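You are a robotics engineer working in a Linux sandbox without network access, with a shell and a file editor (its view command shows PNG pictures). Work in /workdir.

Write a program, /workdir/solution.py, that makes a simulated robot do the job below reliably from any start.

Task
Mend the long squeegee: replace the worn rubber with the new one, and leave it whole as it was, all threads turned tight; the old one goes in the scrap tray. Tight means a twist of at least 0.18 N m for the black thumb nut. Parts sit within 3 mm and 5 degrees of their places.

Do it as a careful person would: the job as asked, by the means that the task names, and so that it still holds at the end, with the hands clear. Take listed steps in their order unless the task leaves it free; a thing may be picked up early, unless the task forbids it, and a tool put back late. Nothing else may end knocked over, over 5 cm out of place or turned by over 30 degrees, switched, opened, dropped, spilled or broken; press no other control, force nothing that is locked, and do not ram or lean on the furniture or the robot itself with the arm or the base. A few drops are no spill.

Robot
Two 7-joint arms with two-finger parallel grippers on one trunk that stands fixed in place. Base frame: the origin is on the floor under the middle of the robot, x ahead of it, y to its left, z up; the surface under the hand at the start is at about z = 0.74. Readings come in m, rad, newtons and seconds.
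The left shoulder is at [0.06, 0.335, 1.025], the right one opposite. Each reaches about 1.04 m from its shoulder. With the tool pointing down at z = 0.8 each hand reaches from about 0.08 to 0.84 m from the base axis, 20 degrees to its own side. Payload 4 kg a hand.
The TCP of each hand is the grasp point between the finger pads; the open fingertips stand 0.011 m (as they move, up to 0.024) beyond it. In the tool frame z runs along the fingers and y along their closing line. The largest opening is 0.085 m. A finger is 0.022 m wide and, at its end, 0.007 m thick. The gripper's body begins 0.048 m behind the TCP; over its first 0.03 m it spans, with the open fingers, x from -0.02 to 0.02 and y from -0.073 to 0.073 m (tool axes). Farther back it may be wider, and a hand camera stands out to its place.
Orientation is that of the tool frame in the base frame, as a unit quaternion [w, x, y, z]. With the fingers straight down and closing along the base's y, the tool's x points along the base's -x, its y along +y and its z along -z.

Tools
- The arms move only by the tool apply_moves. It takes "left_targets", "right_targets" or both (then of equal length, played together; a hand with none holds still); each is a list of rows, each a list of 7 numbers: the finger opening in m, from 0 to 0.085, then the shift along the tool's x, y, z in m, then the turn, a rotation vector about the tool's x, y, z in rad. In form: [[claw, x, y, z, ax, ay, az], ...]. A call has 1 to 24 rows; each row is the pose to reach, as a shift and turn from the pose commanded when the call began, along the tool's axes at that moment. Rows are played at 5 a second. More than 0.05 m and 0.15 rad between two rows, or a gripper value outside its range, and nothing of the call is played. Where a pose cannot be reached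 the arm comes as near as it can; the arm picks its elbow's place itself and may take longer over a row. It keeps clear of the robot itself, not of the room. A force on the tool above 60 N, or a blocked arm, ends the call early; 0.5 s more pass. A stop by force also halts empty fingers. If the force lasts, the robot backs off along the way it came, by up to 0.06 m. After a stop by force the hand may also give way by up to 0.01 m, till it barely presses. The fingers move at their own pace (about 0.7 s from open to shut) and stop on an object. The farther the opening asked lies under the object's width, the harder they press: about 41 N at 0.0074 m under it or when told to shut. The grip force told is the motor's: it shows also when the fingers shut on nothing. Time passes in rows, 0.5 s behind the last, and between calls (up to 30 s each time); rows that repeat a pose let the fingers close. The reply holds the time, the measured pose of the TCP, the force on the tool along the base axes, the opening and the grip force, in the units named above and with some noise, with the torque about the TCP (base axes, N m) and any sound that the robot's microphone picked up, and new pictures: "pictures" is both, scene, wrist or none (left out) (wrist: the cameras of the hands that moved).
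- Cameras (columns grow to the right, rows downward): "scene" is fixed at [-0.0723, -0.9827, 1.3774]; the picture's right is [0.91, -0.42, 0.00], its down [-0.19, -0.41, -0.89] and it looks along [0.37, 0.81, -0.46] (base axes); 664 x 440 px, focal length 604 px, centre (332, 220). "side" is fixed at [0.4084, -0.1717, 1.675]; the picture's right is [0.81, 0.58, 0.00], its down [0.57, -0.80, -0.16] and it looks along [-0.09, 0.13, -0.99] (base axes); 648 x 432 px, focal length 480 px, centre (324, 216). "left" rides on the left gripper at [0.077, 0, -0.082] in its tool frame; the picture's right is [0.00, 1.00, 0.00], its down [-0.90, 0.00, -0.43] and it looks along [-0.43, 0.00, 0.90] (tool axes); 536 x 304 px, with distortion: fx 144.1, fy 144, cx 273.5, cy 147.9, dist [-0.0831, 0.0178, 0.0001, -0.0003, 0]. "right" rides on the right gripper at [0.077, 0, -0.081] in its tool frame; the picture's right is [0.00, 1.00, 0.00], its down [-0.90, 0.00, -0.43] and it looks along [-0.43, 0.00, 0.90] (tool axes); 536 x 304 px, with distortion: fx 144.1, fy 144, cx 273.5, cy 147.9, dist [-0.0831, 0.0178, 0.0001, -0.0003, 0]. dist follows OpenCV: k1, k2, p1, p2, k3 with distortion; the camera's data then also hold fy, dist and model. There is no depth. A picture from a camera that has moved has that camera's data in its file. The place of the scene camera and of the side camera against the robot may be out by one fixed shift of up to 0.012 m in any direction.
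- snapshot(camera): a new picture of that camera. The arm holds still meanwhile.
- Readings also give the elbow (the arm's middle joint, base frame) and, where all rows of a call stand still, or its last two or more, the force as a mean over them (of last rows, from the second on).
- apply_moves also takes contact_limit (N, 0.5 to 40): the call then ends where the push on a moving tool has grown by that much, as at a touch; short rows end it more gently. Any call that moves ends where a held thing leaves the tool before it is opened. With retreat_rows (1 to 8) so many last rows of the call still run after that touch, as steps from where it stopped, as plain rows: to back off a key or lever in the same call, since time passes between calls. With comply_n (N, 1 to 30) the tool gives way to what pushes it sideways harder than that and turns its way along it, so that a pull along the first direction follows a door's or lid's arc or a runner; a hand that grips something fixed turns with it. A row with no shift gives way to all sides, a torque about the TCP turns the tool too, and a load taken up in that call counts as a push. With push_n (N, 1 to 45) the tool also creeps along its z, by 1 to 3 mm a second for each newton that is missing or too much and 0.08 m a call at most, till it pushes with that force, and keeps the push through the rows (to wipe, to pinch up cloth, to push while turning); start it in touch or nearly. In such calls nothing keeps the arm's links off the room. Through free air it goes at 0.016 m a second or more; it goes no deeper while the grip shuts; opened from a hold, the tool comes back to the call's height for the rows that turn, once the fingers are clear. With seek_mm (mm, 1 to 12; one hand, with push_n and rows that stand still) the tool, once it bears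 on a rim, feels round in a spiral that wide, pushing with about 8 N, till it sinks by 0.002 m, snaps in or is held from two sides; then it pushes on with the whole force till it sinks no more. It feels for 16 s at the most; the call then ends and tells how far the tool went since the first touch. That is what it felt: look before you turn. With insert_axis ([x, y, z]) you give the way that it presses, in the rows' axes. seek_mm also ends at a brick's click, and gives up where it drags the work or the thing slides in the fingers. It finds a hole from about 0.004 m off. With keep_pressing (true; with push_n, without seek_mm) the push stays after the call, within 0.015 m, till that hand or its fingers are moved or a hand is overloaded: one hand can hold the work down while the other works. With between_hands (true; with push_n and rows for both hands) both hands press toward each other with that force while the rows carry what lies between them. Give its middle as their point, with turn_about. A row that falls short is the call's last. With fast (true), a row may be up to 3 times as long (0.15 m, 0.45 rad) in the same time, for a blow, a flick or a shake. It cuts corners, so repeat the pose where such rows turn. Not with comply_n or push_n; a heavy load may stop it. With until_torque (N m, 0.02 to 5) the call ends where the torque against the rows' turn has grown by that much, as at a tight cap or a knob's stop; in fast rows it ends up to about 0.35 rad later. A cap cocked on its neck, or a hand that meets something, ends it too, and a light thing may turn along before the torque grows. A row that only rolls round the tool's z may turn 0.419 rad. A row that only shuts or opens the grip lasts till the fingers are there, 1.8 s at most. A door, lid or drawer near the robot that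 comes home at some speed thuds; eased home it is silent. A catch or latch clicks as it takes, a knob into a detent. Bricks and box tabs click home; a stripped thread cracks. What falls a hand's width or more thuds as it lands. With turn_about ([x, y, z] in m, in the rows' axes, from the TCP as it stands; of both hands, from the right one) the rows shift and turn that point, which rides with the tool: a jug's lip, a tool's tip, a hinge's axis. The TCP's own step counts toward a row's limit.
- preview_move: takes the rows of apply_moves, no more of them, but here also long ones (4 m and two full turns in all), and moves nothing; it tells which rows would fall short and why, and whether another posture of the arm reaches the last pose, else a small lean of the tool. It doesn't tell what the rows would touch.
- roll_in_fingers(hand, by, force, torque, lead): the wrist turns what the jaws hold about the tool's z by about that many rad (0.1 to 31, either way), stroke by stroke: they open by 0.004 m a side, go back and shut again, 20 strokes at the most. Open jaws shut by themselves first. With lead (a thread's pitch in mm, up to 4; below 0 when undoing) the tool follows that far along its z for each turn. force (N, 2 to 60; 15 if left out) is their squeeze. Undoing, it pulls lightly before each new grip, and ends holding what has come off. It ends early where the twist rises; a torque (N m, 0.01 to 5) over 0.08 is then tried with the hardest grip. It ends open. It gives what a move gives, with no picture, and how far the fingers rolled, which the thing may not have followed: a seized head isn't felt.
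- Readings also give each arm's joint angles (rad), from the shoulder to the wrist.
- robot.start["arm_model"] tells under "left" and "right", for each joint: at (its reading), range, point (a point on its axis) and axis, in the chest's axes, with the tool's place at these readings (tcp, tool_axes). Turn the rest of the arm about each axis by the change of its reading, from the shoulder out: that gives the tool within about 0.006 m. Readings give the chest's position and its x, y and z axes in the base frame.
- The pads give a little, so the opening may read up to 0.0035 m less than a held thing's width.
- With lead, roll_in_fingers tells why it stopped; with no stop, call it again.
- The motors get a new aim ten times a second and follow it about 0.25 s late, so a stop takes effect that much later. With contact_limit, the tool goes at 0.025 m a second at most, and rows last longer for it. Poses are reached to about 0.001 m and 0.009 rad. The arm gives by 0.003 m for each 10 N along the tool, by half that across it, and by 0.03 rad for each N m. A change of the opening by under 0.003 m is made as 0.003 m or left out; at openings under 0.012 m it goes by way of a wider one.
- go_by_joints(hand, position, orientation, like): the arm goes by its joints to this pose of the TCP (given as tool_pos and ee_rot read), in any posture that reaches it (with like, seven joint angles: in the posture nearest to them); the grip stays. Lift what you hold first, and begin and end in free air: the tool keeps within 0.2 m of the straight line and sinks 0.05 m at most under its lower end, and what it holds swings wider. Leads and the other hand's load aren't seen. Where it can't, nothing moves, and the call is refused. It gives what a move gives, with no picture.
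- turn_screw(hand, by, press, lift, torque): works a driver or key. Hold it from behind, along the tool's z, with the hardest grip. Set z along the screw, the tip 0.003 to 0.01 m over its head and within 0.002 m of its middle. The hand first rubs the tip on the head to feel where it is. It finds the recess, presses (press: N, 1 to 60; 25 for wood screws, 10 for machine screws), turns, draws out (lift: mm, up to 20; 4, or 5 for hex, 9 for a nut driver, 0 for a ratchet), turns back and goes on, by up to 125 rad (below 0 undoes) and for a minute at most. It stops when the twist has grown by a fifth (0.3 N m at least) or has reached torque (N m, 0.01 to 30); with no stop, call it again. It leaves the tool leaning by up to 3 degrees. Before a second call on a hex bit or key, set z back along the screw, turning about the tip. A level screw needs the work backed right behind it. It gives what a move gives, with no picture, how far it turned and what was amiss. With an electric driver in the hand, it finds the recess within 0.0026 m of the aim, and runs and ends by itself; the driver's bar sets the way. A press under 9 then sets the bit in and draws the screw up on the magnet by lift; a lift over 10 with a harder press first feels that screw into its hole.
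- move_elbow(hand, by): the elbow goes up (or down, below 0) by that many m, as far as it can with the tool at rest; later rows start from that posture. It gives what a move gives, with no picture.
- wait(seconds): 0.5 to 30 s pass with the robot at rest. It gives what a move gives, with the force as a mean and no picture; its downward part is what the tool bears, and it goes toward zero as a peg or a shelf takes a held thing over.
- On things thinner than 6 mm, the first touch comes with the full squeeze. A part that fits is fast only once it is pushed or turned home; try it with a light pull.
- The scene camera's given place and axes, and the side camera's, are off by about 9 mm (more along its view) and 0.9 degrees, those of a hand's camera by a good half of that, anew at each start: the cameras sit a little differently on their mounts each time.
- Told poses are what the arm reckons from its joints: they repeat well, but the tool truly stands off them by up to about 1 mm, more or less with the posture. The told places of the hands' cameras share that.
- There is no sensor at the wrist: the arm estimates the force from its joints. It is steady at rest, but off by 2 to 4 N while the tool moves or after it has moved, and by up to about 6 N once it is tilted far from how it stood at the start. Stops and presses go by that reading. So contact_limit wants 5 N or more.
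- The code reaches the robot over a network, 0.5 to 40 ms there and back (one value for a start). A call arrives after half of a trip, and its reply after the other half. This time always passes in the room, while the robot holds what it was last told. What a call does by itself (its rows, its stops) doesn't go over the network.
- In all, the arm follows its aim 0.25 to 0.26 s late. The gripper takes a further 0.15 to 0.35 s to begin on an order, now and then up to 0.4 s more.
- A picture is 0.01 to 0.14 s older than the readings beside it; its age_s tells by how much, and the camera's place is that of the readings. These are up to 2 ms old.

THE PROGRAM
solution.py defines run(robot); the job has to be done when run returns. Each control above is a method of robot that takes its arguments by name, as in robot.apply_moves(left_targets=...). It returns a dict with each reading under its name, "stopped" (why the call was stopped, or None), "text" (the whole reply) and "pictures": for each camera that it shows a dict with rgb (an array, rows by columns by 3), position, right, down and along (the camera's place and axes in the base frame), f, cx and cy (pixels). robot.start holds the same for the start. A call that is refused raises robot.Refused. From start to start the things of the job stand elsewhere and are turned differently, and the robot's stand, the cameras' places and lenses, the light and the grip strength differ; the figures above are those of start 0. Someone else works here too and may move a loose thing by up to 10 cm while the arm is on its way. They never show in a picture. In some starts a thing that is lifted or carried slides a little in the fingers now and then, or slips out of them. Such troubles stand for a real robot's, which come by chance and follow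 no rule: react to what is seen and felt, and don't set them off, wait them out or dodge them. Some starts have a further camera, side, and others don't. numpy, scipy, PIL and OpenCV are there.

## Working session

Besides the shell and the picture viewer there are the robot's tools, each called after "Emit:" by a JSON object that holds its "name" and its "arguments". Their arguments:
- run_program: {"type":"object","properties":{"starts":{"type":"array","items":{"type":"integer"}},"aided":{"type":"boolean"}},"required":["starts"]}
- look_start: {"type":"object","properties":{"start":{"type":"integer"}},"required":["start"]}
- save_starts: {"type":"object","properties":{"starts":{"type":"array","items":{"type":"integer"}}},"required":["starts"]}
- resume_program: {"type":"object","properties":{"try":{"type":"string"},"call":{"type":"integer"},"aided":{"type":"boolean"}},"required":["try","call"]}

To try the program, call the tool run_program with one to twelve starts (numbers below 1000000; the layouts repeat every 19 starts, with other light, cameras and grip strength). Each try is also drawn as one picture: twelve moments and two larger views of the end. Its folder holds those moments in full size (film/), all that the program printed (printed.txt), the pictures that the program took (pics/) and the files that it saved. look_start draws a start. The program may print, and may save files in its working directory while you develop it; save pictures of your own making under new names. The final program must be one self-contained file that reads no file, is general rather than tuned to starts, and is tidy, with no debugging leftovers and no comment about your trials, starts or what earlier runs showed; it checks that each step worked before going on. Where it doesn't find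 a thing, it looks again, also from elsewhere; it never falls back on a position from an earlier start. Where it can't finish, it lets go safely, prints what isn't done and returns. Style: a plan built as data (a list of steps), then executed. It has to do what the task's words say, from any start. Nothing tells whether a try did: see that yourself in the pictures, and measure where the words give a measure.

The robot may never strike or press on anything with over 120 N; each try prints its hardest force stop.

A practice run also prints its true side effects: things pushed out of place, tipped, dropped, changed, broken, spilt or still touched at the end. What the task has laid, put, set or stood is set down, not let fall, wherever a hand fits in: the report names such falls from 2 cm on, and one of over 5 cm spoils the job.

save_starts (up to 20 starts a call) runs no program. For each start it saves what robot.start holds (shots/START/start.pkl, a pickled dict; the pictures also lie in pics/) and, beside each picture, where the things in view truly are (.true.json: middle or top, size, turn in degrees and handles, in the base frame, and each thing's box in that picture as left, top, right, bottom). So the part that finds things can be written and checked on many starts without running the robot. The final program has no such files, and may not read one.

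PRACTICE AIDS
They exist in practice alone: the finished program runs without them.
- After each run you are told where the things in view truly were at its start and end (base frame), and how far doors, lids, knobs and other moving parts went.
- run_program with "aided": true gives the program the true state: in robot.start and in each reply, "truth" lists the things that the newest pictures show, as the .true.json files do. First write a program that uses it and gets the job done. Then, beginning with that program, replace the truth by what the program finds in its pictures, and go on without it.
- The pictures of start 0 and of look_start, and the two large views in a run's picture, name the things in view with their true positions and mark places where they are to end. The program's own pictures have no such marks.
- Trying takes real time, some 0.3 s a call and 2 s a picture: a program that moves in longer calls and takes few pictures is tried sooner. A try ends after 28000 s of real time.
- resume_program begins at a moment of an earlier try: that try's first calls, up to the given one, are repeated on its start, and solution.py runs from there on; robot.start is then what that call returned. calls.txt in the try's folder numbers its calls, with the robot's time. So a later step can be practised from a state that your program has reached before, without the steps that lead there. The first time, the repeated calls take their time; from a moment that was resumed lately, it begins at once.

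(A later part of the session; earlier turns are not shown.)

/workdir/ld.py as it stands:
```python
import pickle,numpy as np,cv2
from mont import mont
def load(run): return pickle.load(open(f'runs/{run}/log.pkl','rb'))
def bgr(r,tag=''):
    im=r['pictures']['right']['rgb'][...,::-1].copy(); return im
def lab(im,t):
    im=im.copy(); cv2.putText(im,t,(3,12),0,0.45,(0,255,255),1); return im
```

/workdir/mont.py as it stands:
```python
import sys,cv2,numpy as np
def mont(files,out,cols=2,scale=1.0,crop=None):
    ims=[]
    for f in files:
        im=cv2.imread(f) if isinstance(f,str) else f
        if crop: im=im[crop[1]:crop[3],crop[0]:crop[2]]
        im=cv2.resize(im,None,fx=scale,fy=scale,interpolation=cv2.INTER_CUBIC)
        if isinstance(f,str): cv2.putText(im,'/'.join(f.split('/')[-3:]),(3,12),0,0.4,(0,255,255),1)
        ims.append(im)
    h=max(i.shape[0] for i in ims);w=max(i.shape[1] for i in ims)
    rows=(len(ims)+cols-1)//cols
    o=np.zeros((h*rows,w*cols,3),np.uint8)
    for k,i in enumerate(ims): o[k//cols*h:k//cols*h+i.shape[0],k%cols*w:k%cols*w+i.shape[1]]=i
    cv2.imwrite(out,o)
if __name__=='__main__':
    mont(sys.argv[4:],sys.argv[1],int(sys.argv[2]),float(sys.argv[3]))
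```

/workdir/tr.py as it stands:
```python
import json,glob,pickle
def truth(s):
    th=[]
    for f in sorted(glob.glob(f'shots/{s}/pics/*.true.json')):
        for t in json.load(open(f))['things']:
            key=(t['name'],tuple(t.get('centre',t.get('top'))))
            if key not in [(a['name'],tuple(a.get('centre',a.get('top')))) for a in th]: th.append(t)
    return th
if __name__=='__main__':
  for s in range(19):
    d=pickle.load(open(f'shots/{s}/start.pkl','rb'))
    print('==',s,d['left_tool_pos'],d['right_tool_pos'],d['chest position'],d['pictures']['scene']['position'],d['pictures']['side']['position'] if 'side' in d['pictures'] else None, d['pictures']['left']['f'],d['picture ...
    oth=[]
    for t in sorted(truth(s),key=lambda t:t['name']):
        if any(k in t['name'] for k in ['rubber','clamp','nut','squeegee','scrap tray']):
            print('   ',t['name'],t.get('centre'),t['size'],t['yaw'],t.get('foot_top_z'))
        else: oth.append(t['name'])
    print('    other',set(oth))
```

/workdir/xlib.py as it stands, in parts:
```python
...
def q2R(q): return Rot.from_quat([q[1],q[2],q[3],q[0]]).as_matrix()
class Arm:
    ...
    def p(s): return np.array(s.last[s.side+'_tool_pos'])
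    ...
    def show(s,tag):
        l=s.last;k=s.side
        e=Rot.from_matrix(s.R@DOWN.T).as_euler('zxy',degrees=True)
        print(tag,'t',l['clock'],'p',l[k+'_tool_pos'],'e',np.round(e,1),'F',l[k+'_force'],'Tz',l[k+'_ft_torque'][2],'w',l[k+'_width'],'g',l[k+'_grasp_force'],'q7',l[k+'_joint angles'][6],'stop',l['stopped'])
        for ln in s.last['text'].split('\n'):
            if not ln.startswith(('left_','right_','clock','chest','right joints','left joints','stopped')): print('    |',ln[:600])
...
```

View /workdir/v/a.png

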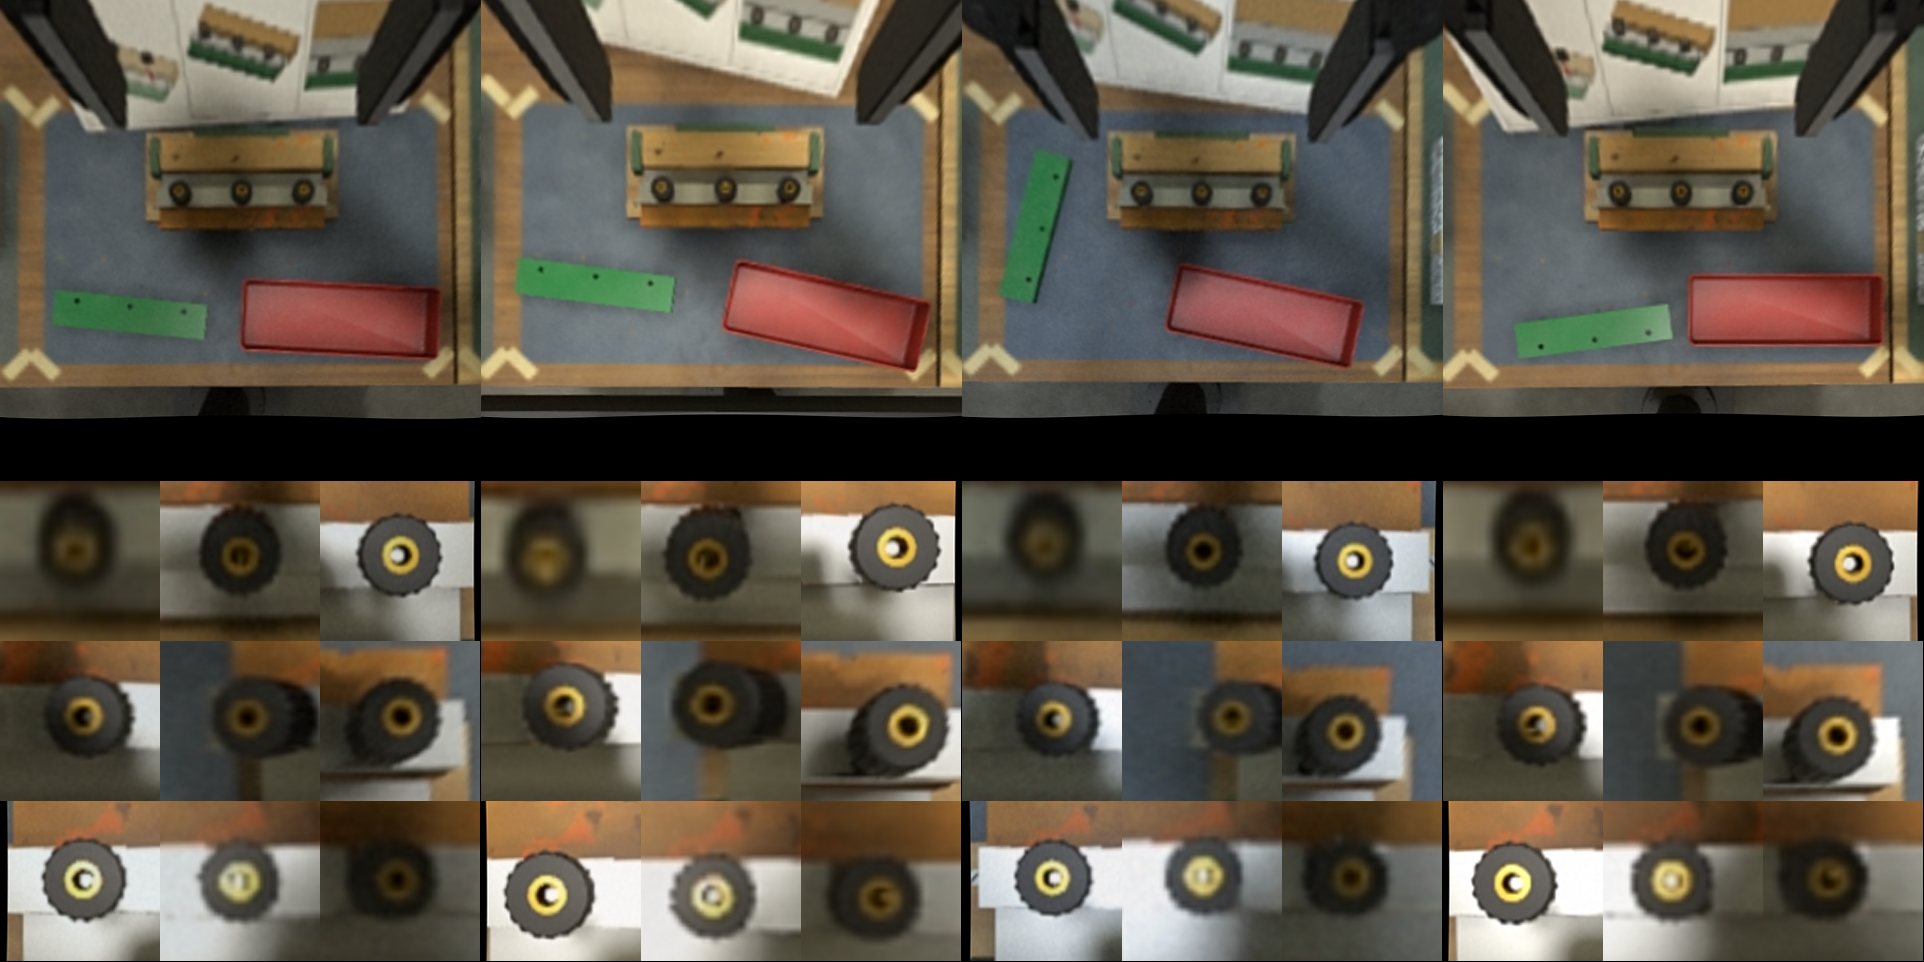

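```bash
cd /workdir; cat > src/10_head.py <<'E'
"""Mend the long squeegee: nuts and clamp bar off, worn rubber to the scrap tray, new rubber on,
bar and nuts back, nuts tight.  The right hand does the work and sees with its own camera."""
import itertools
import math
from dataclasses import dataclass

import cv2
import numpy as np
from scipy.optimize import least_squares
from scipy.spatial.transform import Rotation

# ---------------------------------------------------------------- the parts (m)
TABLE_Z = 0.74
PLATE_Z = TABLE_Z + 0.022           # the squeegee's plate, which carries the studs
HANDLE_Z = TABLE_Z + 0.033
STUD_Z = TABLE_Z + 0.048            # tips of the studs
STUDS = (-0.07, 0.0, 0.07)          # along the squeegee
PLATE_FRONT = -0.012                # across it, from the studs toward the handle
HANDLE_MIDDLE = 0.058
HALF_LENGTH = 0.1
HOLE_RADIUS = 0.0034
NUT_HEIGHT = 0.015
NUT_WIDTH = 0.026
RING_RADIUS = 0.0055                # the nut's brass insert
LEAD = 0.001                        # of the thread, a turn
TRAY_SIZE = (0.245, 0.09)
TRAY_FLOOR = TABLE_Z + 0.004
TRAY_RIM = TABLE_Z + 0.025


@dataclass(frozen=True)
class Strip:
    """A flat part with three holes.  Its frame lies in the middle hole on the top face, with y
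    along the holes and x toward the squeegee's handle."""
    name: str
    colour: str
    front: float
    back: float
    thickness: float
    seat_z: float                   # of its underside on the squeegee

    @property
    def width(self):
        return self.back - self.front

    @property
    def middle(self):
        return (self.back + self.front) / 2


WORN = Strip("worn rubber", "orange", -0.034, 0.012, 0.009, PLATE_Z)
NEW = Strip("new rubber", "green", -0.034, 0.012, 0.009, PLATE_Z)
BAR = Strip("clamp bar", "grey", -0.011, 0.011, 0.008, PLATE_Z + NEW.thickness)
BAR_Z = BAR.seat_z + BAR.thickness
NUT_Z = BAR_Z + NUT_HEIGHT          # top of a nut that is screwed home

DOWN = np.diag([-1.0, 1.0, -1.0])   # tool axes with the fingers down, at heading 0
UP = np.array([0.0, 0.0, 1.0])


class Trouble(Exception):
    """A step did not work out."""


# ---------------------------------------------------------------- geometry
def spin(angle):
    return Rotation.from_rotvec([0.0, 0.0, angle]).as_matrix()


def wrap(angle, period=2 * math.pi):
    return (angle + period / 2) % period - period / 2


def at_height(point, z):
    return np.array([point[0], point[1], z])


def flat_distance(a, b):
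    return math.hypot(a[0] - b[0], a[1] - b[1])


class Pose:
    def __init__(self, place, axes):
        self.place = np.asarray(place, float)
        self.axes = np.asarray(axes, float)

    def __call__(self, points):
        return np.asarray(points, float) @ self.axes.T + self.place

    def __matmul__(self, other):
        return Pose(self(other.place), self.axes @ other.axes)

    def inverse(self):
        return Pose(-self.place @ self.axes, self.axes.T)

    def nudged(self, step):
        """Shifted by step[:3] and turned by step[3:], both in its own axes."""
        return self @ Pose(step[:3], Rotation.from_rotvec(step[3:]).as_matrix())

    @property
    def yaw(self):
        return math.atan2(-self.axes[0, 1], self.axes[1, 1])

    @property
    def tilt(self):
        return math.acos(min(1.0, abs(self.axes[2, 2])))


E
cat > src/20_vision.py <<'E'
# ---------------------------------------------------------------- seeing
class View:
    """A picture of the hand camera.  mount corrects the camera's told place and axes."""

    def __init__(self, picture, tool, opening, mount):
        self.rgb = np.asarray(picture["rgb"], np.float32)
        axes = np.column_stack([picture[k] for k in ("right", "down", "along")])
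        self.told = Pose(picture["position"], Rotation.from_matrix(axes).as_matrix())
        self.focal = np.array([picture["f"], picture.get("fy", picture["f"])])
        self.centre = np.array([picture["cx"], picture["cy"]])
        self.dist = np.asarray(picture.get("dist", np.zeros(5)), float)
        self.tool = tool
        self.opening = opening
        self.camera = self.told.nudged(mount)

    def project(self, points):
        local = self.camera.inverse()(points)
        flat = np.clip(local[..., :2] / np.maximum(local[..., 2:], 1e-3), -2.6, 2.6)
        x, y = flat[..., 0], flat[..., 1]
        k1, k2, p1, p2, k3 = self.dist
        r2 = x * x + y * y
        radial = 1 + r2 * (k1 + r2 * (k2 + r2 * k3))
        bent = np.stack([x * radial + 2 * p1 * x * y + p2 * (r2 + 2 * x * x),
                         y * radial + p1 * (r2 + 2 * y * y) + 2 * p2 * x * y], -1)
        return bent * self.focal + self.centre

    def colours(self, points):
        """The picture's colours at a grid of points in the room."""
        pixels = self.project(points).astype(np.float32)
        return cv2.remap(self.rgb, pixels[..., 0], pixels[..., 1], cv2.INTER_CUBIC,
                         borderMode=cv2.BORDER_REPLICATE)

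    def shows(self, points):
        """Which points lie in the picture and not behind the gripper."""
        pixels = self.project(points)
        seen = np.all((pixels > 2) & (pixels < np.array(self.rgb.shape[1::-1]) - 3), -1)
        to_tool = self.tool.inverse()
        eye = to_tool(self.camera.place)
        rays = to_tool(points) - eye
        rays = np.where(np.abs(rays) < 1e-9, 1e-9, rays)
        gap = self.opening / 2
        boxes = [((-0.038, -0.045, -0.15), (0.038, 0.045, -0.058))]
        for side in (-1, 1):
            boxes += [((-0.013, side * (gap - 0.001), -0.02), (0.013, side * (gap + 0.015), 0.023)),
                      ((-0.019, side * (gap - 0.001), -0.09), (0.019, side * (gap + 0.04), -0.015))]
        for corner, opposite in boxes:
            a, b = (np.array(corner) - eye) / rays, (np.array(opposite) - eye) / rays
            enters, leaves = np.minimum(a, b).max(-1), np.maximum(a, b).min(-1)
            seen &= ~((enters < leaves) & (enters < 1) & (leaves > 0))
        return seen

    def plan(self, middle, half, step):
        """The picture laid on a level square: its colours, its points and which of them show."""
        grid = np.arange(-int(half / step), int(half / step) + 1) * step
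        x, y = np.meshgrid(grid + middle[0], grid + middle[1], indexing="ij")
        points = np.stack([x, y, np.full_like(x, middle[2])], -1)
        return self.colours(points), points, self.shows(points)

    def lift(self, point, z):
        """The point at height z that lies on the same ray."""
        eye = self.camera.place
        return eye + (point - eye) * (z - eye[2]) / (point[2] - eye[2])


def ring_mean(image, inner, outer, step):
    grid = np.arange(-int(outer / step), int(outer / step) + 1) * step
    radius = np.hypot(*np.meshgrid(grid, grid))
    kernel = ((radius >= inner) & (radius <= outer)).astype(np.float32)
    return cv2.filter2D(image, -1, kernel / kernel.sum(), borderType=cv2.BORDER_REPLICATE)


def peaks(score, points, least, spacing, most):
    """The highest local maxima of a score, as (score, point); spacing is in cells."""
    tops = (score >= cv2.dilate(score, np.ones((spacing, spacing), np.uint8))) & (score > least)
    order = np.argsort(-score[tops])[:most]
    return list(zip(score[tops][order], points[tops][order]))


def spot_nuts(view, middle, half):
    """Brass rings in black discs near a point."""
    step = 0.001
    rgb, points, seen = view.plan(middle, half + 0.012, step)
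    yellow = (rgb[..., 0] + rgb[..., 1]) / 2 - rgb[..., 2]
    light = rgb.mean(-1)
    disc_light = ring_mean(light, 0.0075, 0.0105, step)
    disc_yellow = ring_mean(yellow, 0.0075, 0.0105, step)
    spread = sum(np.sqrt(np.maximum(ring_mean(c * c, 0.0075, 0.0105, step) - m * m, 0))
                 for c, m in ((light, disc_light), (yellow, disc_yellow)))
    score = ((ring_mean(yellow, 0.002, RING_RADIUS, step) - disc_yellow)
             / (0.5 * disc_light + np.abs(disc_yellow) + 1.5 * spread + 8))
    inside = np.abs(points - middle).max(-1) <= half
    return peaks(np.where(seen & inside, score, 0).astype(np.float32), points, 0.16, 15, 12)


def edge_offsets(view, points, normals, reach, sign=0):
    """How far along its normal the picture has an edge from each point, and how clear it is.
    sign says whether it gets lighter (1) or darker (-1) that way; 0 takes any change of colour."""
    steps = np.linspace(-reach, reach, 41)
    line = points[:, None] + steps[:, None] * normals[:, None]
    colours = cv2.GaussianBlur(view.colours(line), (5, 1), 0)
    pixel_step = np.linalg.norm(view.project(line[:, 21]) - view.project(line[:, 20]), axis=-1)
    slope = np.gradient(colours, axis=1) / np.maximum(pixel_step, 1e-6)[:, None, None]
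    if sign:
        strength = sign * slope[..., :2].mean(-1)
    else:
        tint = slope - slope.mean(-1, keepdims=True)
        strength = np.sqrt(slope.mean(-1) ** 2 + 2 * (tint ** 2).sum(-1))
    best = np.argmax(strength * np.exp(-0.5 * (steps / reach) ** 2), 1)
    rows = np.arange(len(points))
    for _ in range(3):
        best = np.clip(best, 1, 39)
        best = best + np.argmax(strength[rows[:, None], best[:, None] + [-1, 0, 1]], 1) - 1
    found = (best > 0) & (best < 40)
    best = np.clip(best, 1, 39)
    before, top, after = (strength[rows, best + k] for k in (-1, 0, 1))
    part = np.clip(0.5 * (before - after) / np.minimum(before - 2 * top + after, -1e-6), -1, 1)
    found &= view.shows(line[rows, best] + 0.001 * normals)
    found &= view.shows(line[rows, best] - 0.001 * normals)
    clearness = np.clip((top - 2.5) / 5, 0, 1) * found
    return steps[best] + part * (steps[1] - steps[0]), clearness


def circle(count):
    angles = np.arange(count) * 2 * math.pi / count
    return np.column_stack([np.cos(angles), np.sin(angles), np.zeros(count)])


def centre_ring(view, point):
    """The middle of the brass ring near a point, at that point's height; None if unclear."""
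    normals = circle(32)
    design = np.column_stack([normals[:, :2], np.ones(32)])
    point, radius = np.array(point, float), RING_RADIUS
    for reach in (0.003, 0.002, 0.002):
        offsets, weight = edge_offsets(view, point + radius * normals, normals, reach, -1)
        weight = np.sqrt(weight)
        if (weight > 0).sum() < 22:
            return None
        trust = weight
        for _ in range(4):
            fit = np.linalg.lstsq(design * trust[:, None], offsets * trust, rcond=None)[0]
            misses = offsets - design @ fit
            trust = weight / (1 + (misses / 0.0004) ** 2)
        point[:2] += fit[:2]
        radius += fit[2]
    if abs(radius - RING_RADIUS) > 0.0014 or np.median(np.abs(misses[weight > 0])) > 0.0004:
        return None
    return point


def in_line(spots, slack):
    """Triples of spots spaced like the studs, the best first, as (middle, direction, spacing)."""
    found = []
    for (score_a, a), (score_b, b) in itertools.combinations(spots, 2):
        spacing = np.linalg.norm(b - a) / 2
        if abs(spacing / STUDS[2] - 1) > slack:
            continue
        for score, middle in spots:
            miss = np.linalg.norm(middle - (a + b) / 2)
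            if miss < 0.005:
                found.append((min(score_a, score_b, score) * (1 - miss / 0.01),
                              (a + b + middle) / 3, (b - a) / (2 * spacing), spacing))
    return [entry[1:] for entry in sorted(found, key=lambda entry: -entry[0])]


def colour_shares(rgb):
    """Masks for the colours of the job's things."""
    r, g, b = (rgb[..., k] + 2.0 for k in range(3))
    return {"green": (g > 1.22 * r) & (g > 1.15 * b),
            "red": (r > 1.35 * g) & (r - g > 2.5 * (g - b)),
            "orange": (r > 1.2 * g) & (r > 1.7 * b) & (r - g < 2.5 * (g - b)),
            "grey": (r < 1.2 * g) & (g < 1.2 * r) & (r < 1.7 * b) & (b < 1.15 * r)}


def share(view, pose, across, colour):
    """How much of a band along a strip's frame has that colour."""
    x, y = np.meshgrid(np.linspace(*across, 5), np.linspace(-0.09, 0.09, 30))
    points = pose(np.stack([x, y, np.zeros_like(x)], -1))
    seen = view.shows(points)
    return colour_shares(view.colours(points))[colour][seen].mean() if seen.any() else 0.0


def spot_squeegee(view, middle, half):
    """The frame of the whole squeegee, from its nuts and the worn rubber in front of them."""
    for place, along, _ in in_line(spot_nuts(view, at_height(middle, NUT_Z), half), 0.1):
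        for way in (along, -along):
            axes = spin(math.atan2(-way[0], way[1]))
            rubber = Pose(at_height(place, BAR.seat_z), axes)
            handle = Pose(at_height(place, HANDLE_Z), axes)
            if (share(view, rubber, (-0.029, -0.019), "orange") > 0.5
                    and share(view, rubber, (0.02, 0.03), "orange") < 0.4
                    and share(view, handle, (0.05, 0.066), "green") < 0.2):
                return Pose(at_height(place, 0.0), axes)
    return None


def calibrate(views, frame):
    """The correction of the camera's mount and the squeegee's frame, from pictures of the three
    nuts taken at several headings.  Also gives the typical miss in pixels."""
    def nuts(values):
        return Pose([values[6], values[7], values[9]], spin(values[8]))([[0, y, 0] for y in STUDS])

    def misses(values):
        for view in views:
            view.camera = view.told.nudged(values[:6])
        places = nuts(values)
        return np.concatenate([view.project(places[k]) - pixel for view, k, pixel in sightings])

    def costs(values):
        return np.concatenate([misses(values) / 0.4, values[:3] / 0.008, values[3:6] / 0.012,
                               [(values[9] - NUT_Z) / 0.0003]])

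    values = np.array([0.0] * 6 + [*frame.place[:2], frame.yaw, NUT_Z])
    for half in (0.022, 0.005):
        sightings = []
        for view, (k, nut) in itertools.product(views, enumerate(nuts(values))):
            for _, spot in spot_nuts(view, nut, half)[:1]:
                middle = centre_ring(view, spot)
                if middle is not None:
                    sightings.append((view, k, view.project(middle)))
        if len(sightings) < 1.7 * len(views):
            raise Trouble("the nuts showed in too few pictures")
        values = least_squares(costs, values, loss="soft_l1", x_scale=0.001).x
        miss = np.median(np.abs(misses(values)))
    return values[:6], Pose([values[6], values[7], 0.0], spin(values[8])), miss


class Outline:
    """Points on a part's edges in its own frame, with their outward normals."""

    def __init__(self, sides, holes=False):
        points, normals = [], []
        for start, end, normal in sides:
            count = int(math.dist(start, end) / 0.002)
            points += [(*p, 0.0) for p in np.linspace(start, end, count)[1:-1]]
            normals += [(*normal, 0.0)] * (count - 2)
        self.rim_count = len(points)
        for y in STUDS if holes else ():
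            points += list(HOLE_RADIUS * circle(20) + [0, y, 0])
            normals += list(circle(20))
        self.points, self.normals = np.array(points), np.array(normals)
        self.is_hole = np.arange(len(points)) >= self.rim_count


def strip_outline(strip, holes):
    a, b, end = strip.front, strip.back, HALF_LENGTH
    return Outline([((a, -end), (a, end), (-1, 0)), ((b, -end), (b, end), (1, 0)),
                    ((a, end), (b, end), (0, 1)), ((a, -end), (b, -end), (0, -1))], holes)


def plate_outline():
    a, b, end = PLATE_FRONT, 0.032, HALF_LENGTH
    return Outline([((a, -end), (a, end), (-1, 0)),
                    ((a, end), (b, end), (0, 1)), ((a, -end), (b, -end), (0, -1))])


LEVEL = (0.02, 0.02, 1e-5, 1e-4, 1e-4, 0.2)     # how free a fit is: three shifts, three turns
LYING = (0.02, 0.02, 0.003, 0.01, 0.03, 0.2)
HELD = (0.02, 0.02, 0.002, 0.03, 0.003, 0.2)


def fit_outline(view, outline, guess, freedom, reaches=(0.004, 0.0025, 0.0016)):
    """The pose that lays an outline on the picture's edges, and the share of it that agrees."""
    step = np.zeros(6)
    holes = outline.is_hole
    for reach in reaches:
        pose = guess.nudged(step)
        points, normals = pose(outline.points), outline.normals @ pose.axes.T
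        offsets, weight = edge_offsets(view, points, normals, reach)
        if holes.any():
            offsets[holes], weight[holes] = edge_offsets(view, points[holes], normals[holes],
                                                         min(reach, 0.0025), 1)
        targets = view.project(points + offsets[:, None] * normals)
        along = view.project(points + 0.001 * np.cross(pose.axes[:, 2], normals)) - view.project(points)
        across = along[:, ::-1] * [1, -1] / np.maximum(np.linalg.norm(along, axis=1), 1e-9)[:, None]
        trust = np.sqrt(weight * np.where(holes, 1.5, 1.0))

        def misses(values):
            return ((view.project(guess.nudged(values)(outline.points)) - targets) * across).sum(1)

        step = least_squares(lambda v: np.concatenate([misses(v) * trust, v / freedom]), step,
                             loss="cauchy", f_scale=reach * 250, x_scale=np.minimum(freedom, 0.003),
                             max_nfev=15).x
    pose = guess.nudged(step)
    agrees = (np.abs(misses(step)) < 0.8) & (weight > 0.1)
    visible = view.shows(pose(outline.points))
    return pose, (agrees & visible).sum() / max(visible.sum(), 0.5 * len(visible))


def spot_holes(view, middle, half):
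    """Small dark spots on an even ground."""
    step = 0.001
    rgb, points, seen = view.plan(middle, half, step)
    light = np.log(np.maximum(rgb.max(-1), 0) + 8)
    ground = ring_mean(light, 0.0055, 0.0085, step)
    spread = np.sqrt(np.maximum(ring_mean(light * light, 0.0055, 0.0085, step) - ground ** 2, 0))
    score = ground - ring_mean(light, 0.0, 0.0026, step) - 0.7 * spread
    return peaks(np.where(seen, score, 0).astype(np.float32), points, 0.06, 11, 60)


def spot_strip(view, strip, middle, half, freedom=LYING, slack=0.12):
    """The pose of a free strip near a point, from its holes, colour and edges; None if not there."""
    best, best_agreement = None, 0.55
    for place, along, spacing in in_line(spot_holes(view, middle, half), slack)[:12]:
        eye = view.camera.place
        levels = (middle[2], eye[2] + (middle[2] - eye[2]) * STUDS[2] / spacing)
        for z, way in itertools.product(levels[:1 + (abs(levels[1] - levels[0]) > 0.003)], (along, -along)):
            guess = Pose(view.lift(place, z), spin(math.atan2(-way[0], way[1])))
            if share(view, guess, (strip.front + 0.004, strip.back - 0.004), strip.colour) < 0.6:
                continue
            pose, agreement = fit_outline(view, strip_outline(strip, True), guess, freedom)
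            if agreement > best_agreement:
                best, best_agreement = pose, agreement
            if strip is BAR and agreement > 0.8:
                break
        if best_agreement > 0.7:
            break
    return best


def spot_tray(view, middle, half):
    """The scrap tray's middle, with y along it; None unless it shows whole."""
    step = 0.002
    rgb, points, seen = view.plan(at_height(middle, TRAY_RIM), half, step)
    red = (colour_shares(rgb)["red"] & seen).astype(np.uint8)
    red = cv2.morphologyEx(red, cv2.MORPH_CLOSE, np.ones((3, 3), np.uint8))
    for contour in cv2.findContours(red, cv2.RETR_EXTERNAL, cv2.CHAIN_APPROX_NONE)[0]:
        (column, row), sides, angle = cv2.minAreaRect(contour)
        length, width = max(sides) * step, min(sides) * step
        if abs(length - TRAY_SIZE[0]) < 0.018 and abs(width - TRAY_SIZE[1]) < 0.018:
            angle = math.radians(angle if sides[0] > sides[1] else angle + 90)
            return Pose(points[0, 0] + [row * step, column * step, 0.0], spin(-angle))
    return None


E
cat > vt.py <<'E'
from ld import *
from xlib import q2R
import time
exec(open('src/10_head.py').read()+open('src/20_vision.py').read())
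def mk(r,mount=np.zeros(6),side='right'):
    return View(r['pictures'][side],Pose(r[side+'_tool_pos'],q2R(r[side+'_ee_rot'])),r[side+'_width'],mount)
def P(p,c=(0,0)): 
    if p is None: return 'None'
    e=Rotation.from_matrix(p.axes).as_euler('zxy',degrees=True)
    return '(%.1f %.1f z%.1f yaw%.2f tx%.1f ty%.1f)'%((p.place[0]-c[0])*1e3,(p.place[1]-c[1])*1e3,p.place[2]*1e3,*e)
E
cat > t2.py <<'E'
from vt import *
from tr import truth
for s in range(19):
    d=pickle.load(open(f'shots/{s}/start.pkl','rb')); T={t['name']:t for t in truth(s)}
    c=T['clamp bar']['centre']; o=[]
    for side in ('left','right'):
        v=mk(d,side=side); t0=time.time()
        o.append(P(spot_squeegee(v,[0.47,0,0],0.3),c))
    print(s,o,round(time.time()-t0,2))
for s,c in ((0,(.48,-.06)),(14,(.43,.09)),(16,(.48,-.06)),(9,(.53,-.01)),(5,(.48,-.06))):
    L=load(f'007_start{s}'); v=mk(L[0][1]); t0=time.time()
    f=spot_squeegee(v,[0.47,0,0],0.3)
    m,f2,miss=calibrate([mk(r) for t,r in L[1:6]],f)
    print(s,P(f,c),P(f2,c),np.round(m[:3]*1e3,2),np.round(np.degrees(m[3:]),2),round(miss,3),round(time.time()-t0,2))
    m4,f4,miss=calibrate([mk(r) for t,r in L[1:5]],f)
    print('   4 views',P(f4,c),np.round(m4[:3]*1e3,2),np.round(np.degrees(m4[3:]),2),round(miss,3))
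    v=mk(L[0][1],m);t0=time.time()
    print('   ',P(spot_strip(v,NEW,np.array([c[0]-0.05,c[1],0.749]),0.36)),P(spot_tray(v,[c[0]-.05,c[1],0],0.36)),round(time.time()-t0,2))
E
python3 t2.py
```

```text
0 ['(-4.0 -8.7 z0.0 yaw0.00 tx0.0 ty0.0)', '(-4.3 -3.0 z0.0 yaw0.42 tx0.0 ty0.0)'] 0.37
1 ['(3.0 6.0 z0.0 yaw0.00 tx0.0 ty0.0)', '(-5.0 5.0 z0.0 yaw0.00 tx0.0 ty0.0)'] 0.34
2 ['(6.0 5.7 z0.0 yaw0.00 tx0.0 ty0.0)', '(-6.3 5.7 z0.0 yaw-0.40 tx0.0 ty0.0)'] 0.34
3 ['(-9.0 -5.7 z0.0 yaw-0.80 tx0.0 ty0.0)', '(2.7 -5.7 z0.0 yaw0.42 tx0.0 ty0.0)'] 0.34
4 ['(2.0 2.0 z0.0 yaw0.00 tx0.0 ty0.0)', '(2.3 -0.7 z0.0 yaw-0.41 tx0.0 ty0.0)'] 0.35
5 ['(-7.7 3.0 z0.0 yaw0.00 tx0.0 ty0.0)', '(-1.0 -1.7 z0.0 yaw0.85 tx0.0 ty0.0)'] 0.36
6 ['(1.0 0.0 z0.0 yaw0.00 tx0.0 ty0.0)', '(-7.7 2.3 z0.0 yaw1.22 tx0.0 ty0.0)'] 0.34
7 ['(0.3 -0.0 z0.0 yaw0.41 tx0.0 ty0.0)', '(-1.3 -0.7 z0.0 yaw-0.41 tx0.0 ty0.0)'] 0.35
8 ['(-2.3 -4.0 z0.0 yaw0.40 tx0.0 ty0.0)', '(-5.3 -6.3 z0.0 yaw-0.41 tx0.0 ty0.0)'] 0.34
9 ['(-0.7 6.7 z0.0 yaw0.00 tx0.0 ty0.0)', '(-5.3 2.0 z0.0 yaw0.41 tx0.0 ty0.0)'] 0.34
10 ['(-7.0 -10.0 z0.0 yaw0.00 tx0.0 ty0.0)', '(1.7 -10.7 z0.0 yaw0.42 tx0.0 ty0.0)'] 0.38
11 ['(2.3 7.0 z0.0 yaw-0.42 tx0.0 ty0.0)', '(-8.0 -11.7 z0.0 yaw0.85 tx0.0 ty0.0)'] 0.35
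12 ['(-5.3 8.3 z0.0 yaw0.42 tx0.0 ty0.0)', '(-4.0 4.7 z0.0 yaw0.00 tx0.0 ty0.0)'] 0.36
13 ['(-5.7 -3.0 z0.0 yaw-0.41 tx0.0 ty0.0)', '(-12.3 2.7 z0.0 yaw0.41 tx0.0 ty0.0)'] 0.34
14 ['(0.3 -1.0 z0.0 yaw0.41 tx0.0 ty0.0)', '(-0.7 -3.0 z0.0 yaw-0.40 tx0.0 ty0.0)'] 0.35
15 ['(0.3 -1.0 z0.0 yaw-0.41 tx0.0 ty0.0)', '(4.0 -8.0 z0.0 yaw0.00 tx0.0 ty0.0)'] 0.36
16 ['(-1.3 -12.0 z0.0 yaw0.39 tx0.0 ty0.0)', '(0.7 -3.0 z0.0 yaw-0.42 tx0.0 ty0.0)'] 0.37
17 ['(7.7 10.3 z0.0 yaw0.42 tx0.0 ty0.0)', '(11.7 -8.0 z0.0 yaw0.42 tx0.0 ty0.0)'] 0.34
18 ['(-5.0 1.0 z0.0 yaw-0.81 tx0.0 ty0.0)', '(-4.7 -7.0 z0.0 yaw0.42 tx0.0 ty0.0)'] 0.34
0 (-4.0 -1.3 z0.0 yaw0.82 tx0.0 ty0.0) (-1.2 0.4 z0.0 yaw0.39 tx0.0 ty0.0) [-0.19 -0.79 -1.18] [-0.54  0.26  0.06] 0.067 0.65
   4 views (-1.2 0.4 z0.0 yaw0.34 tx0.0 ty0.0) [-0.12 -0.18 -1.17] [-0.27  0.22  0.1 ] 0.06
    (349.7 85.2 z748.0 yaw-5.63 tx-0.0 ty-0.4) (334.1 -181.4 z765.0 yaw-2.79 tx0.0 ty0.0) 0.58
14 (-0.7 -4.7 z0.0 yaw-0.40 tx0.0 ty0.0) (0.0 0.2 z0.0 yaw0.79 tx0.0 ty0.0) [3.6  0.44 6.33] [ 0.06  0.36 -1.01] 0.11 0.65
   4 views (-0.0 0.2 z0.0 yaw-0.26 tx0.0 ty0.0) [4.66 0.34 6.34] [-0.02 -0.2  -0.11] 0.126
    (335.6 253.8 z748.6 yaw-6.18 tx0.0 ty0.0) (291.3 -33.8 z765.0 yaw-11.45 tx0.0 ty0.0) 0.57
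16 (-5.7 1.0 z0.0 yaw-0.86 tx0.0 ty0.0) (-0.6 0.4 z0.0 yaw-0.46 tx0.0 ty0.0) [ 1.04  2.27 -8.72] [-0.42 -0.42 -0.23] 0.146 0.64
   4 views (-0.6 0.4 z0.0 yaw-0.53 tx0.0 ty0.0) [ 1.14  2.85 -8.67] [-0.17 -0.46 -0.17] 0.152
    (451.6 150.1 z749.7 yaw-104.29 tx0.2 ty-0.1) (336.2 -140.5 z765.0 yaw-12.01 tx0.0 ty0.0) 0.61
9 (-5.0 2.7 z0.0 yaw0.00 tx0.0 ty0.0) (0.6 -0.0 z0.0 yaw0.37 tx0.0 ty0.0) [0.52 3.33 0.18] [-0.18 -0.5  -0.23] 0.105 0.62
   4 views (0.6 -0.0 z0.0 yaw0.35 tx0.0 ty0.0) [0.59 3.41 0.16] [-0.15 -0.53 -0.21] 0.111
    (358.6 102.7 z748.0 yaw-172.58 tx-0.1 ty0.0) (398.0 -140.0 z765.0 yaw-180.00 tx0.0 ty0.0) 0.53
5 (-2.0 7.0 z0.0 yaw0.86 tx0.0 ty0.0) (0.1 1.3 z0.0 yaw0.76 tx0.0 ty0.0) [ -6.06   1.38 -10.44] [-0.12  0.22  0.1 ] 0.133 0.65
   4 views (0.1 1.3 z0.0 yaw0.72 tx0.0 ty0.0) [ -5.99   1.48 -10.45] [-0.07  0.2   0.11] 0.111
    (368.5 150.3 z748.2 yaw-173.06 tx-0.0 ty-0.2) (361.6 -157.8 z765.0 yaw-173.44 tx0.0 ty0.0) 0.58
```

```bash
cd /workdir; cat >> vt.py <<'E'
def draw(v,items,tag='',crop=(170,0,380,290),sc=2.2):
    im=np.clip(v.rgb,0,255).astype(np.uint8)[crop[1]:crop[3],crop[0]:crop[2],::-1]
    im=cv2.resize(im,None,fx=sc,fy=sc,interpolation=cv2.INTER_CUBIC)
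    for pose,o in items:
        if pose is None: continue
        pts=pose(o.points); px=(v.project(pts)-crop[:2]+0.5)*sc-0.5; sh=v.shows(pts)
        for p,s in zip(px,sh): cv2.circle(im,(int(round(p[0])),int(round(p[1]))),0,(255,0,255) if s else (255,255,0),-1)
    return lab(im,tag)
E
cat > t3.py <<'E'
from vt import *
ims=[]
for s,c in ((0,(.48,-.06)),(14,(.43,.09)),(16,(.48,-.06)),(9,(.53,-.01)),(5,(.48,-.06))):
    L=load(f'007_start{s}'); v=mk(L[0][1])
    f=spot_squeegee(v,[0.47,0,0],0.3)
    m,f,miss=calibrate([mk(r) for t,r in L[1:6]],f)
    print('==',s,P(f,c))
    def at(z): return Pose(at_height(f.place,z),f.axes)
    def fit(i,o,g,fr,name):
        v=mk(L[i][1],m); p,a=fit_outline(v,o,g,fr); print('  ',name,P(p,c),round(a,2),end='\n' )
        if s in (16,5) and name in('bar','barheld1','plate','newheld3'): ims.append(draw(v,[(p,o)],name))
        return p,v
    p,v=fit(15,strip_outline(BAR,False),at(BAR_Z),LEVEL,'bar')
    v0=mk(L[16][1],m); v1=mk(L[17][1],m)
    p1,v=fit(17,strip_outline(BAR,True),v1.tool@v0.tool.inverse()@p,HELD,'barheld1')
    p,v=fit(19,strip_outline(WORN,False),at(BAR.seat_z),LEVEL,'worn')
    v0=mk(L[20][1],m); v1=mk(L[21][1],m)
    p1,v=fit(21,strip_outline(WORN,True),v1.tool@v0.tool.inverse()@p,HELD,'wornheld1')
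    p,v=fit(24,plate_outline(),at(PLATE_Z),LEVEL,'plate')
    p,v=fit(25,plate_outline(),at(PLATE_Z),LEVEL,'plate2')
    v=mk(L[33][1],m); p=spot_strip(v,NEW,v.tool.place+[0,0,-0.0135],0.11,HELD); print('   newheld3',P(p,c), [t['centre'] for t in L[33][1]['truth'] if t['name']=='new rubber'])
    if s in (16,5): ims.append(draw(v,[(p,strip_outline(NEW,True))],'new'))
    print('   nuts in hand',[np.round(mk(L[i][1],m).tool.inverse()(centre_ring(mk(L[i][1],m),mk(L[i][1],m).tool.place+[0,0,-0.009]))*1e3,1) for i in (7,10,13)])
mont(ims,'v/a.png',4)
E
python3 t3.py
```

```text
== 0 (-1.2 0.4 z0.0 yaw0.39 tx0.0 ty0.0)
   bar (-0.8 0.1 z779.0 yaw0.32 tx-0.0 ty0.0) 1.0
   barheld1 (0.1 0.6 z800.2 yaw0.27 tx-0.1 ty0.0) 0.91
   worn (-0.6 0.0 z771.0 yaw0.27 tx-0.0 ty-0.0) 0.99
   wornheld1 (0.3 0.5 z798.1 yaw0.28 tx-1.9 ty-0.0) 0.79
   plate (-2.6 0.5 z762.0 yaw-1.36 tx0.0 ty0.0) 0.78
   plate2 (-0.8 0.0 z762.0 yaw0.34 tx0.0 ty-0.0) 0.99
   newheld3 (0.1 1.1 z797.4 yaw-0.04 tx-1.4 ty-0.0) [[0.47, -0.06, 0.797]]
   nuts in hand [array([1. , 0.3, 9. ]), array([0.2, 0.1, 9. ]), array([0.1, 0.2, 9. ])]
== 14 (0.0 0.2 z0.0 yaw0.79 tx0.0 ty0.0)
   bar (0.5 -0.3 z779.0 yaw0.78 tx0.0 ty0.0) 0.99
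   barheld1 (0.5 -0.7 z799.4 yaw0.64 tx-0.0 ty0.0) 0.92
   worn (-0.2 -0.2 z771.0 yaw0.64 tx-0.0 ty0.0) 0.99
   wornheld1 (-1.0 -0.1 z800.3 yaw0.73 tx-0.2 ty-8.7) 0.88
   plate (-1.5 0.2 z762.0 yaw-0.85 tx0.0 ty-0.0) 0.86
   plate2 (0.2 0.2 z762.0 yaw0.83 tx-0.0 ty-0.0) 1.0
   newheld3 (-0.6 0.3 z800.8 yaw0.70 tx-0.3 ty-10.0) [[0.419, 0.09, 0.797]]
   nuts in hand [array([0.8, 0.6, 9. ]), array([-0.2,  0.4,  9. ]), array([-0.1,  0.1,  9. ])]
== 16 (-0.6 0.4 z0.0 yaw-0.46 tx0.0 ty0.0)
   bar (-0.1 0.3 z779.0 yaw-0.42 tx0.0 ty-0.0) 0.99
   barheld1 (-0.4 0.4 z797.9 yaw-0.55 tx0.5 ty-0.0) 0.84
   worn (-0.5 0.3 z771.0 yaw-0.41 tx0.0 ty-0.0) 1.0
   wornheld1 (0.0 0.5 z796.1 yaw-0.48 tx0.6 ty-0.0) 0.82
   plate (-2.5 0.3 z762.0 yaw-2.14 tx0.0 ty-0.0) 0.67
   plate2 (-0.7 -0.0 z762.0 yaw-0.30 tx0.0 ty-0.0) 0.99
   newheld3 None [[0.471, -0.06, 0.796]]
   nuts in hand [array([1.1, 0.1, 9. ]), array([ 1.1, -0.7,  9. ]), array([ 1.2, -0.2,  9. ])]
== 9 (0.6 -0.0 z0.0 yaw0.37 tx0.0 ty0.0)
   bar (0.6 0.0 z779.0 yaw0.80 tx0.0 ty0.0) 1.0
   barheld1 (0.7 -1.1 z798.8 yaw0.56 tx-0.4 ty-0.0) 0.91
   worn (0.5 -0.1 z771.0 yaw0.63 tx0.0 ty-0.0) 0.99
   wornheld1 (-0.1 0.5 z795.7 yaw0.67 tx0.6 ty0.0) 0.78
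   plate (0.5 -0.6 z762.0 yaw0.56 tx0.0 ty0.0) 1.0
   plate2 (0.2 -0.2 z762.0 yaw0.47 tx0.0 ty-0.0) 0.99
   newheld3 (0.5 0.5 z796.6 yaw0.75 tx0.2 ty0.0) [[0.519, -0.011, 0.798]]
   nuts in hand [array([0.1, 0.2, 9. ]), array([0.5, 0.4, 9. ]), array([-0.5, -0. ,  9. ])]
== 5 (0.1 1.3 z0.0 yaw0.76 tx0.0 ty0.0)
   bar (0.3 0.8 z779.0 yaw1.14 tx0.0 ty-0.0) 0.98
   barheld1 (0.4 1.0 z798.4 yaw0.67 tx-0.3 ty-0.1) 0.86
   worn (0.7 0.8 z771.0 yaw0.45 tx0.0 ty-0.0) 0.99
   wornheld1 (-0.2 1.2 z796.5 yaw0.44 tx0.1 ty-0.0) 0.79
   plate (-2.1 1.3 z762.0 yaw-1.10 tx0.0 ty0.0) 0.83
   plate2 (-0.4 0.9 z762.0 yaw0.78 tx-0.0 ty0.0) 0.98
   newheld3 None [[0.469, -0.063, 0.796]]
   nuts in hand [array([0.9, 0.2, 9. ]), array([0.8, 0.3, 9. ]), array([0.5, 0.3, 9. ])]
```

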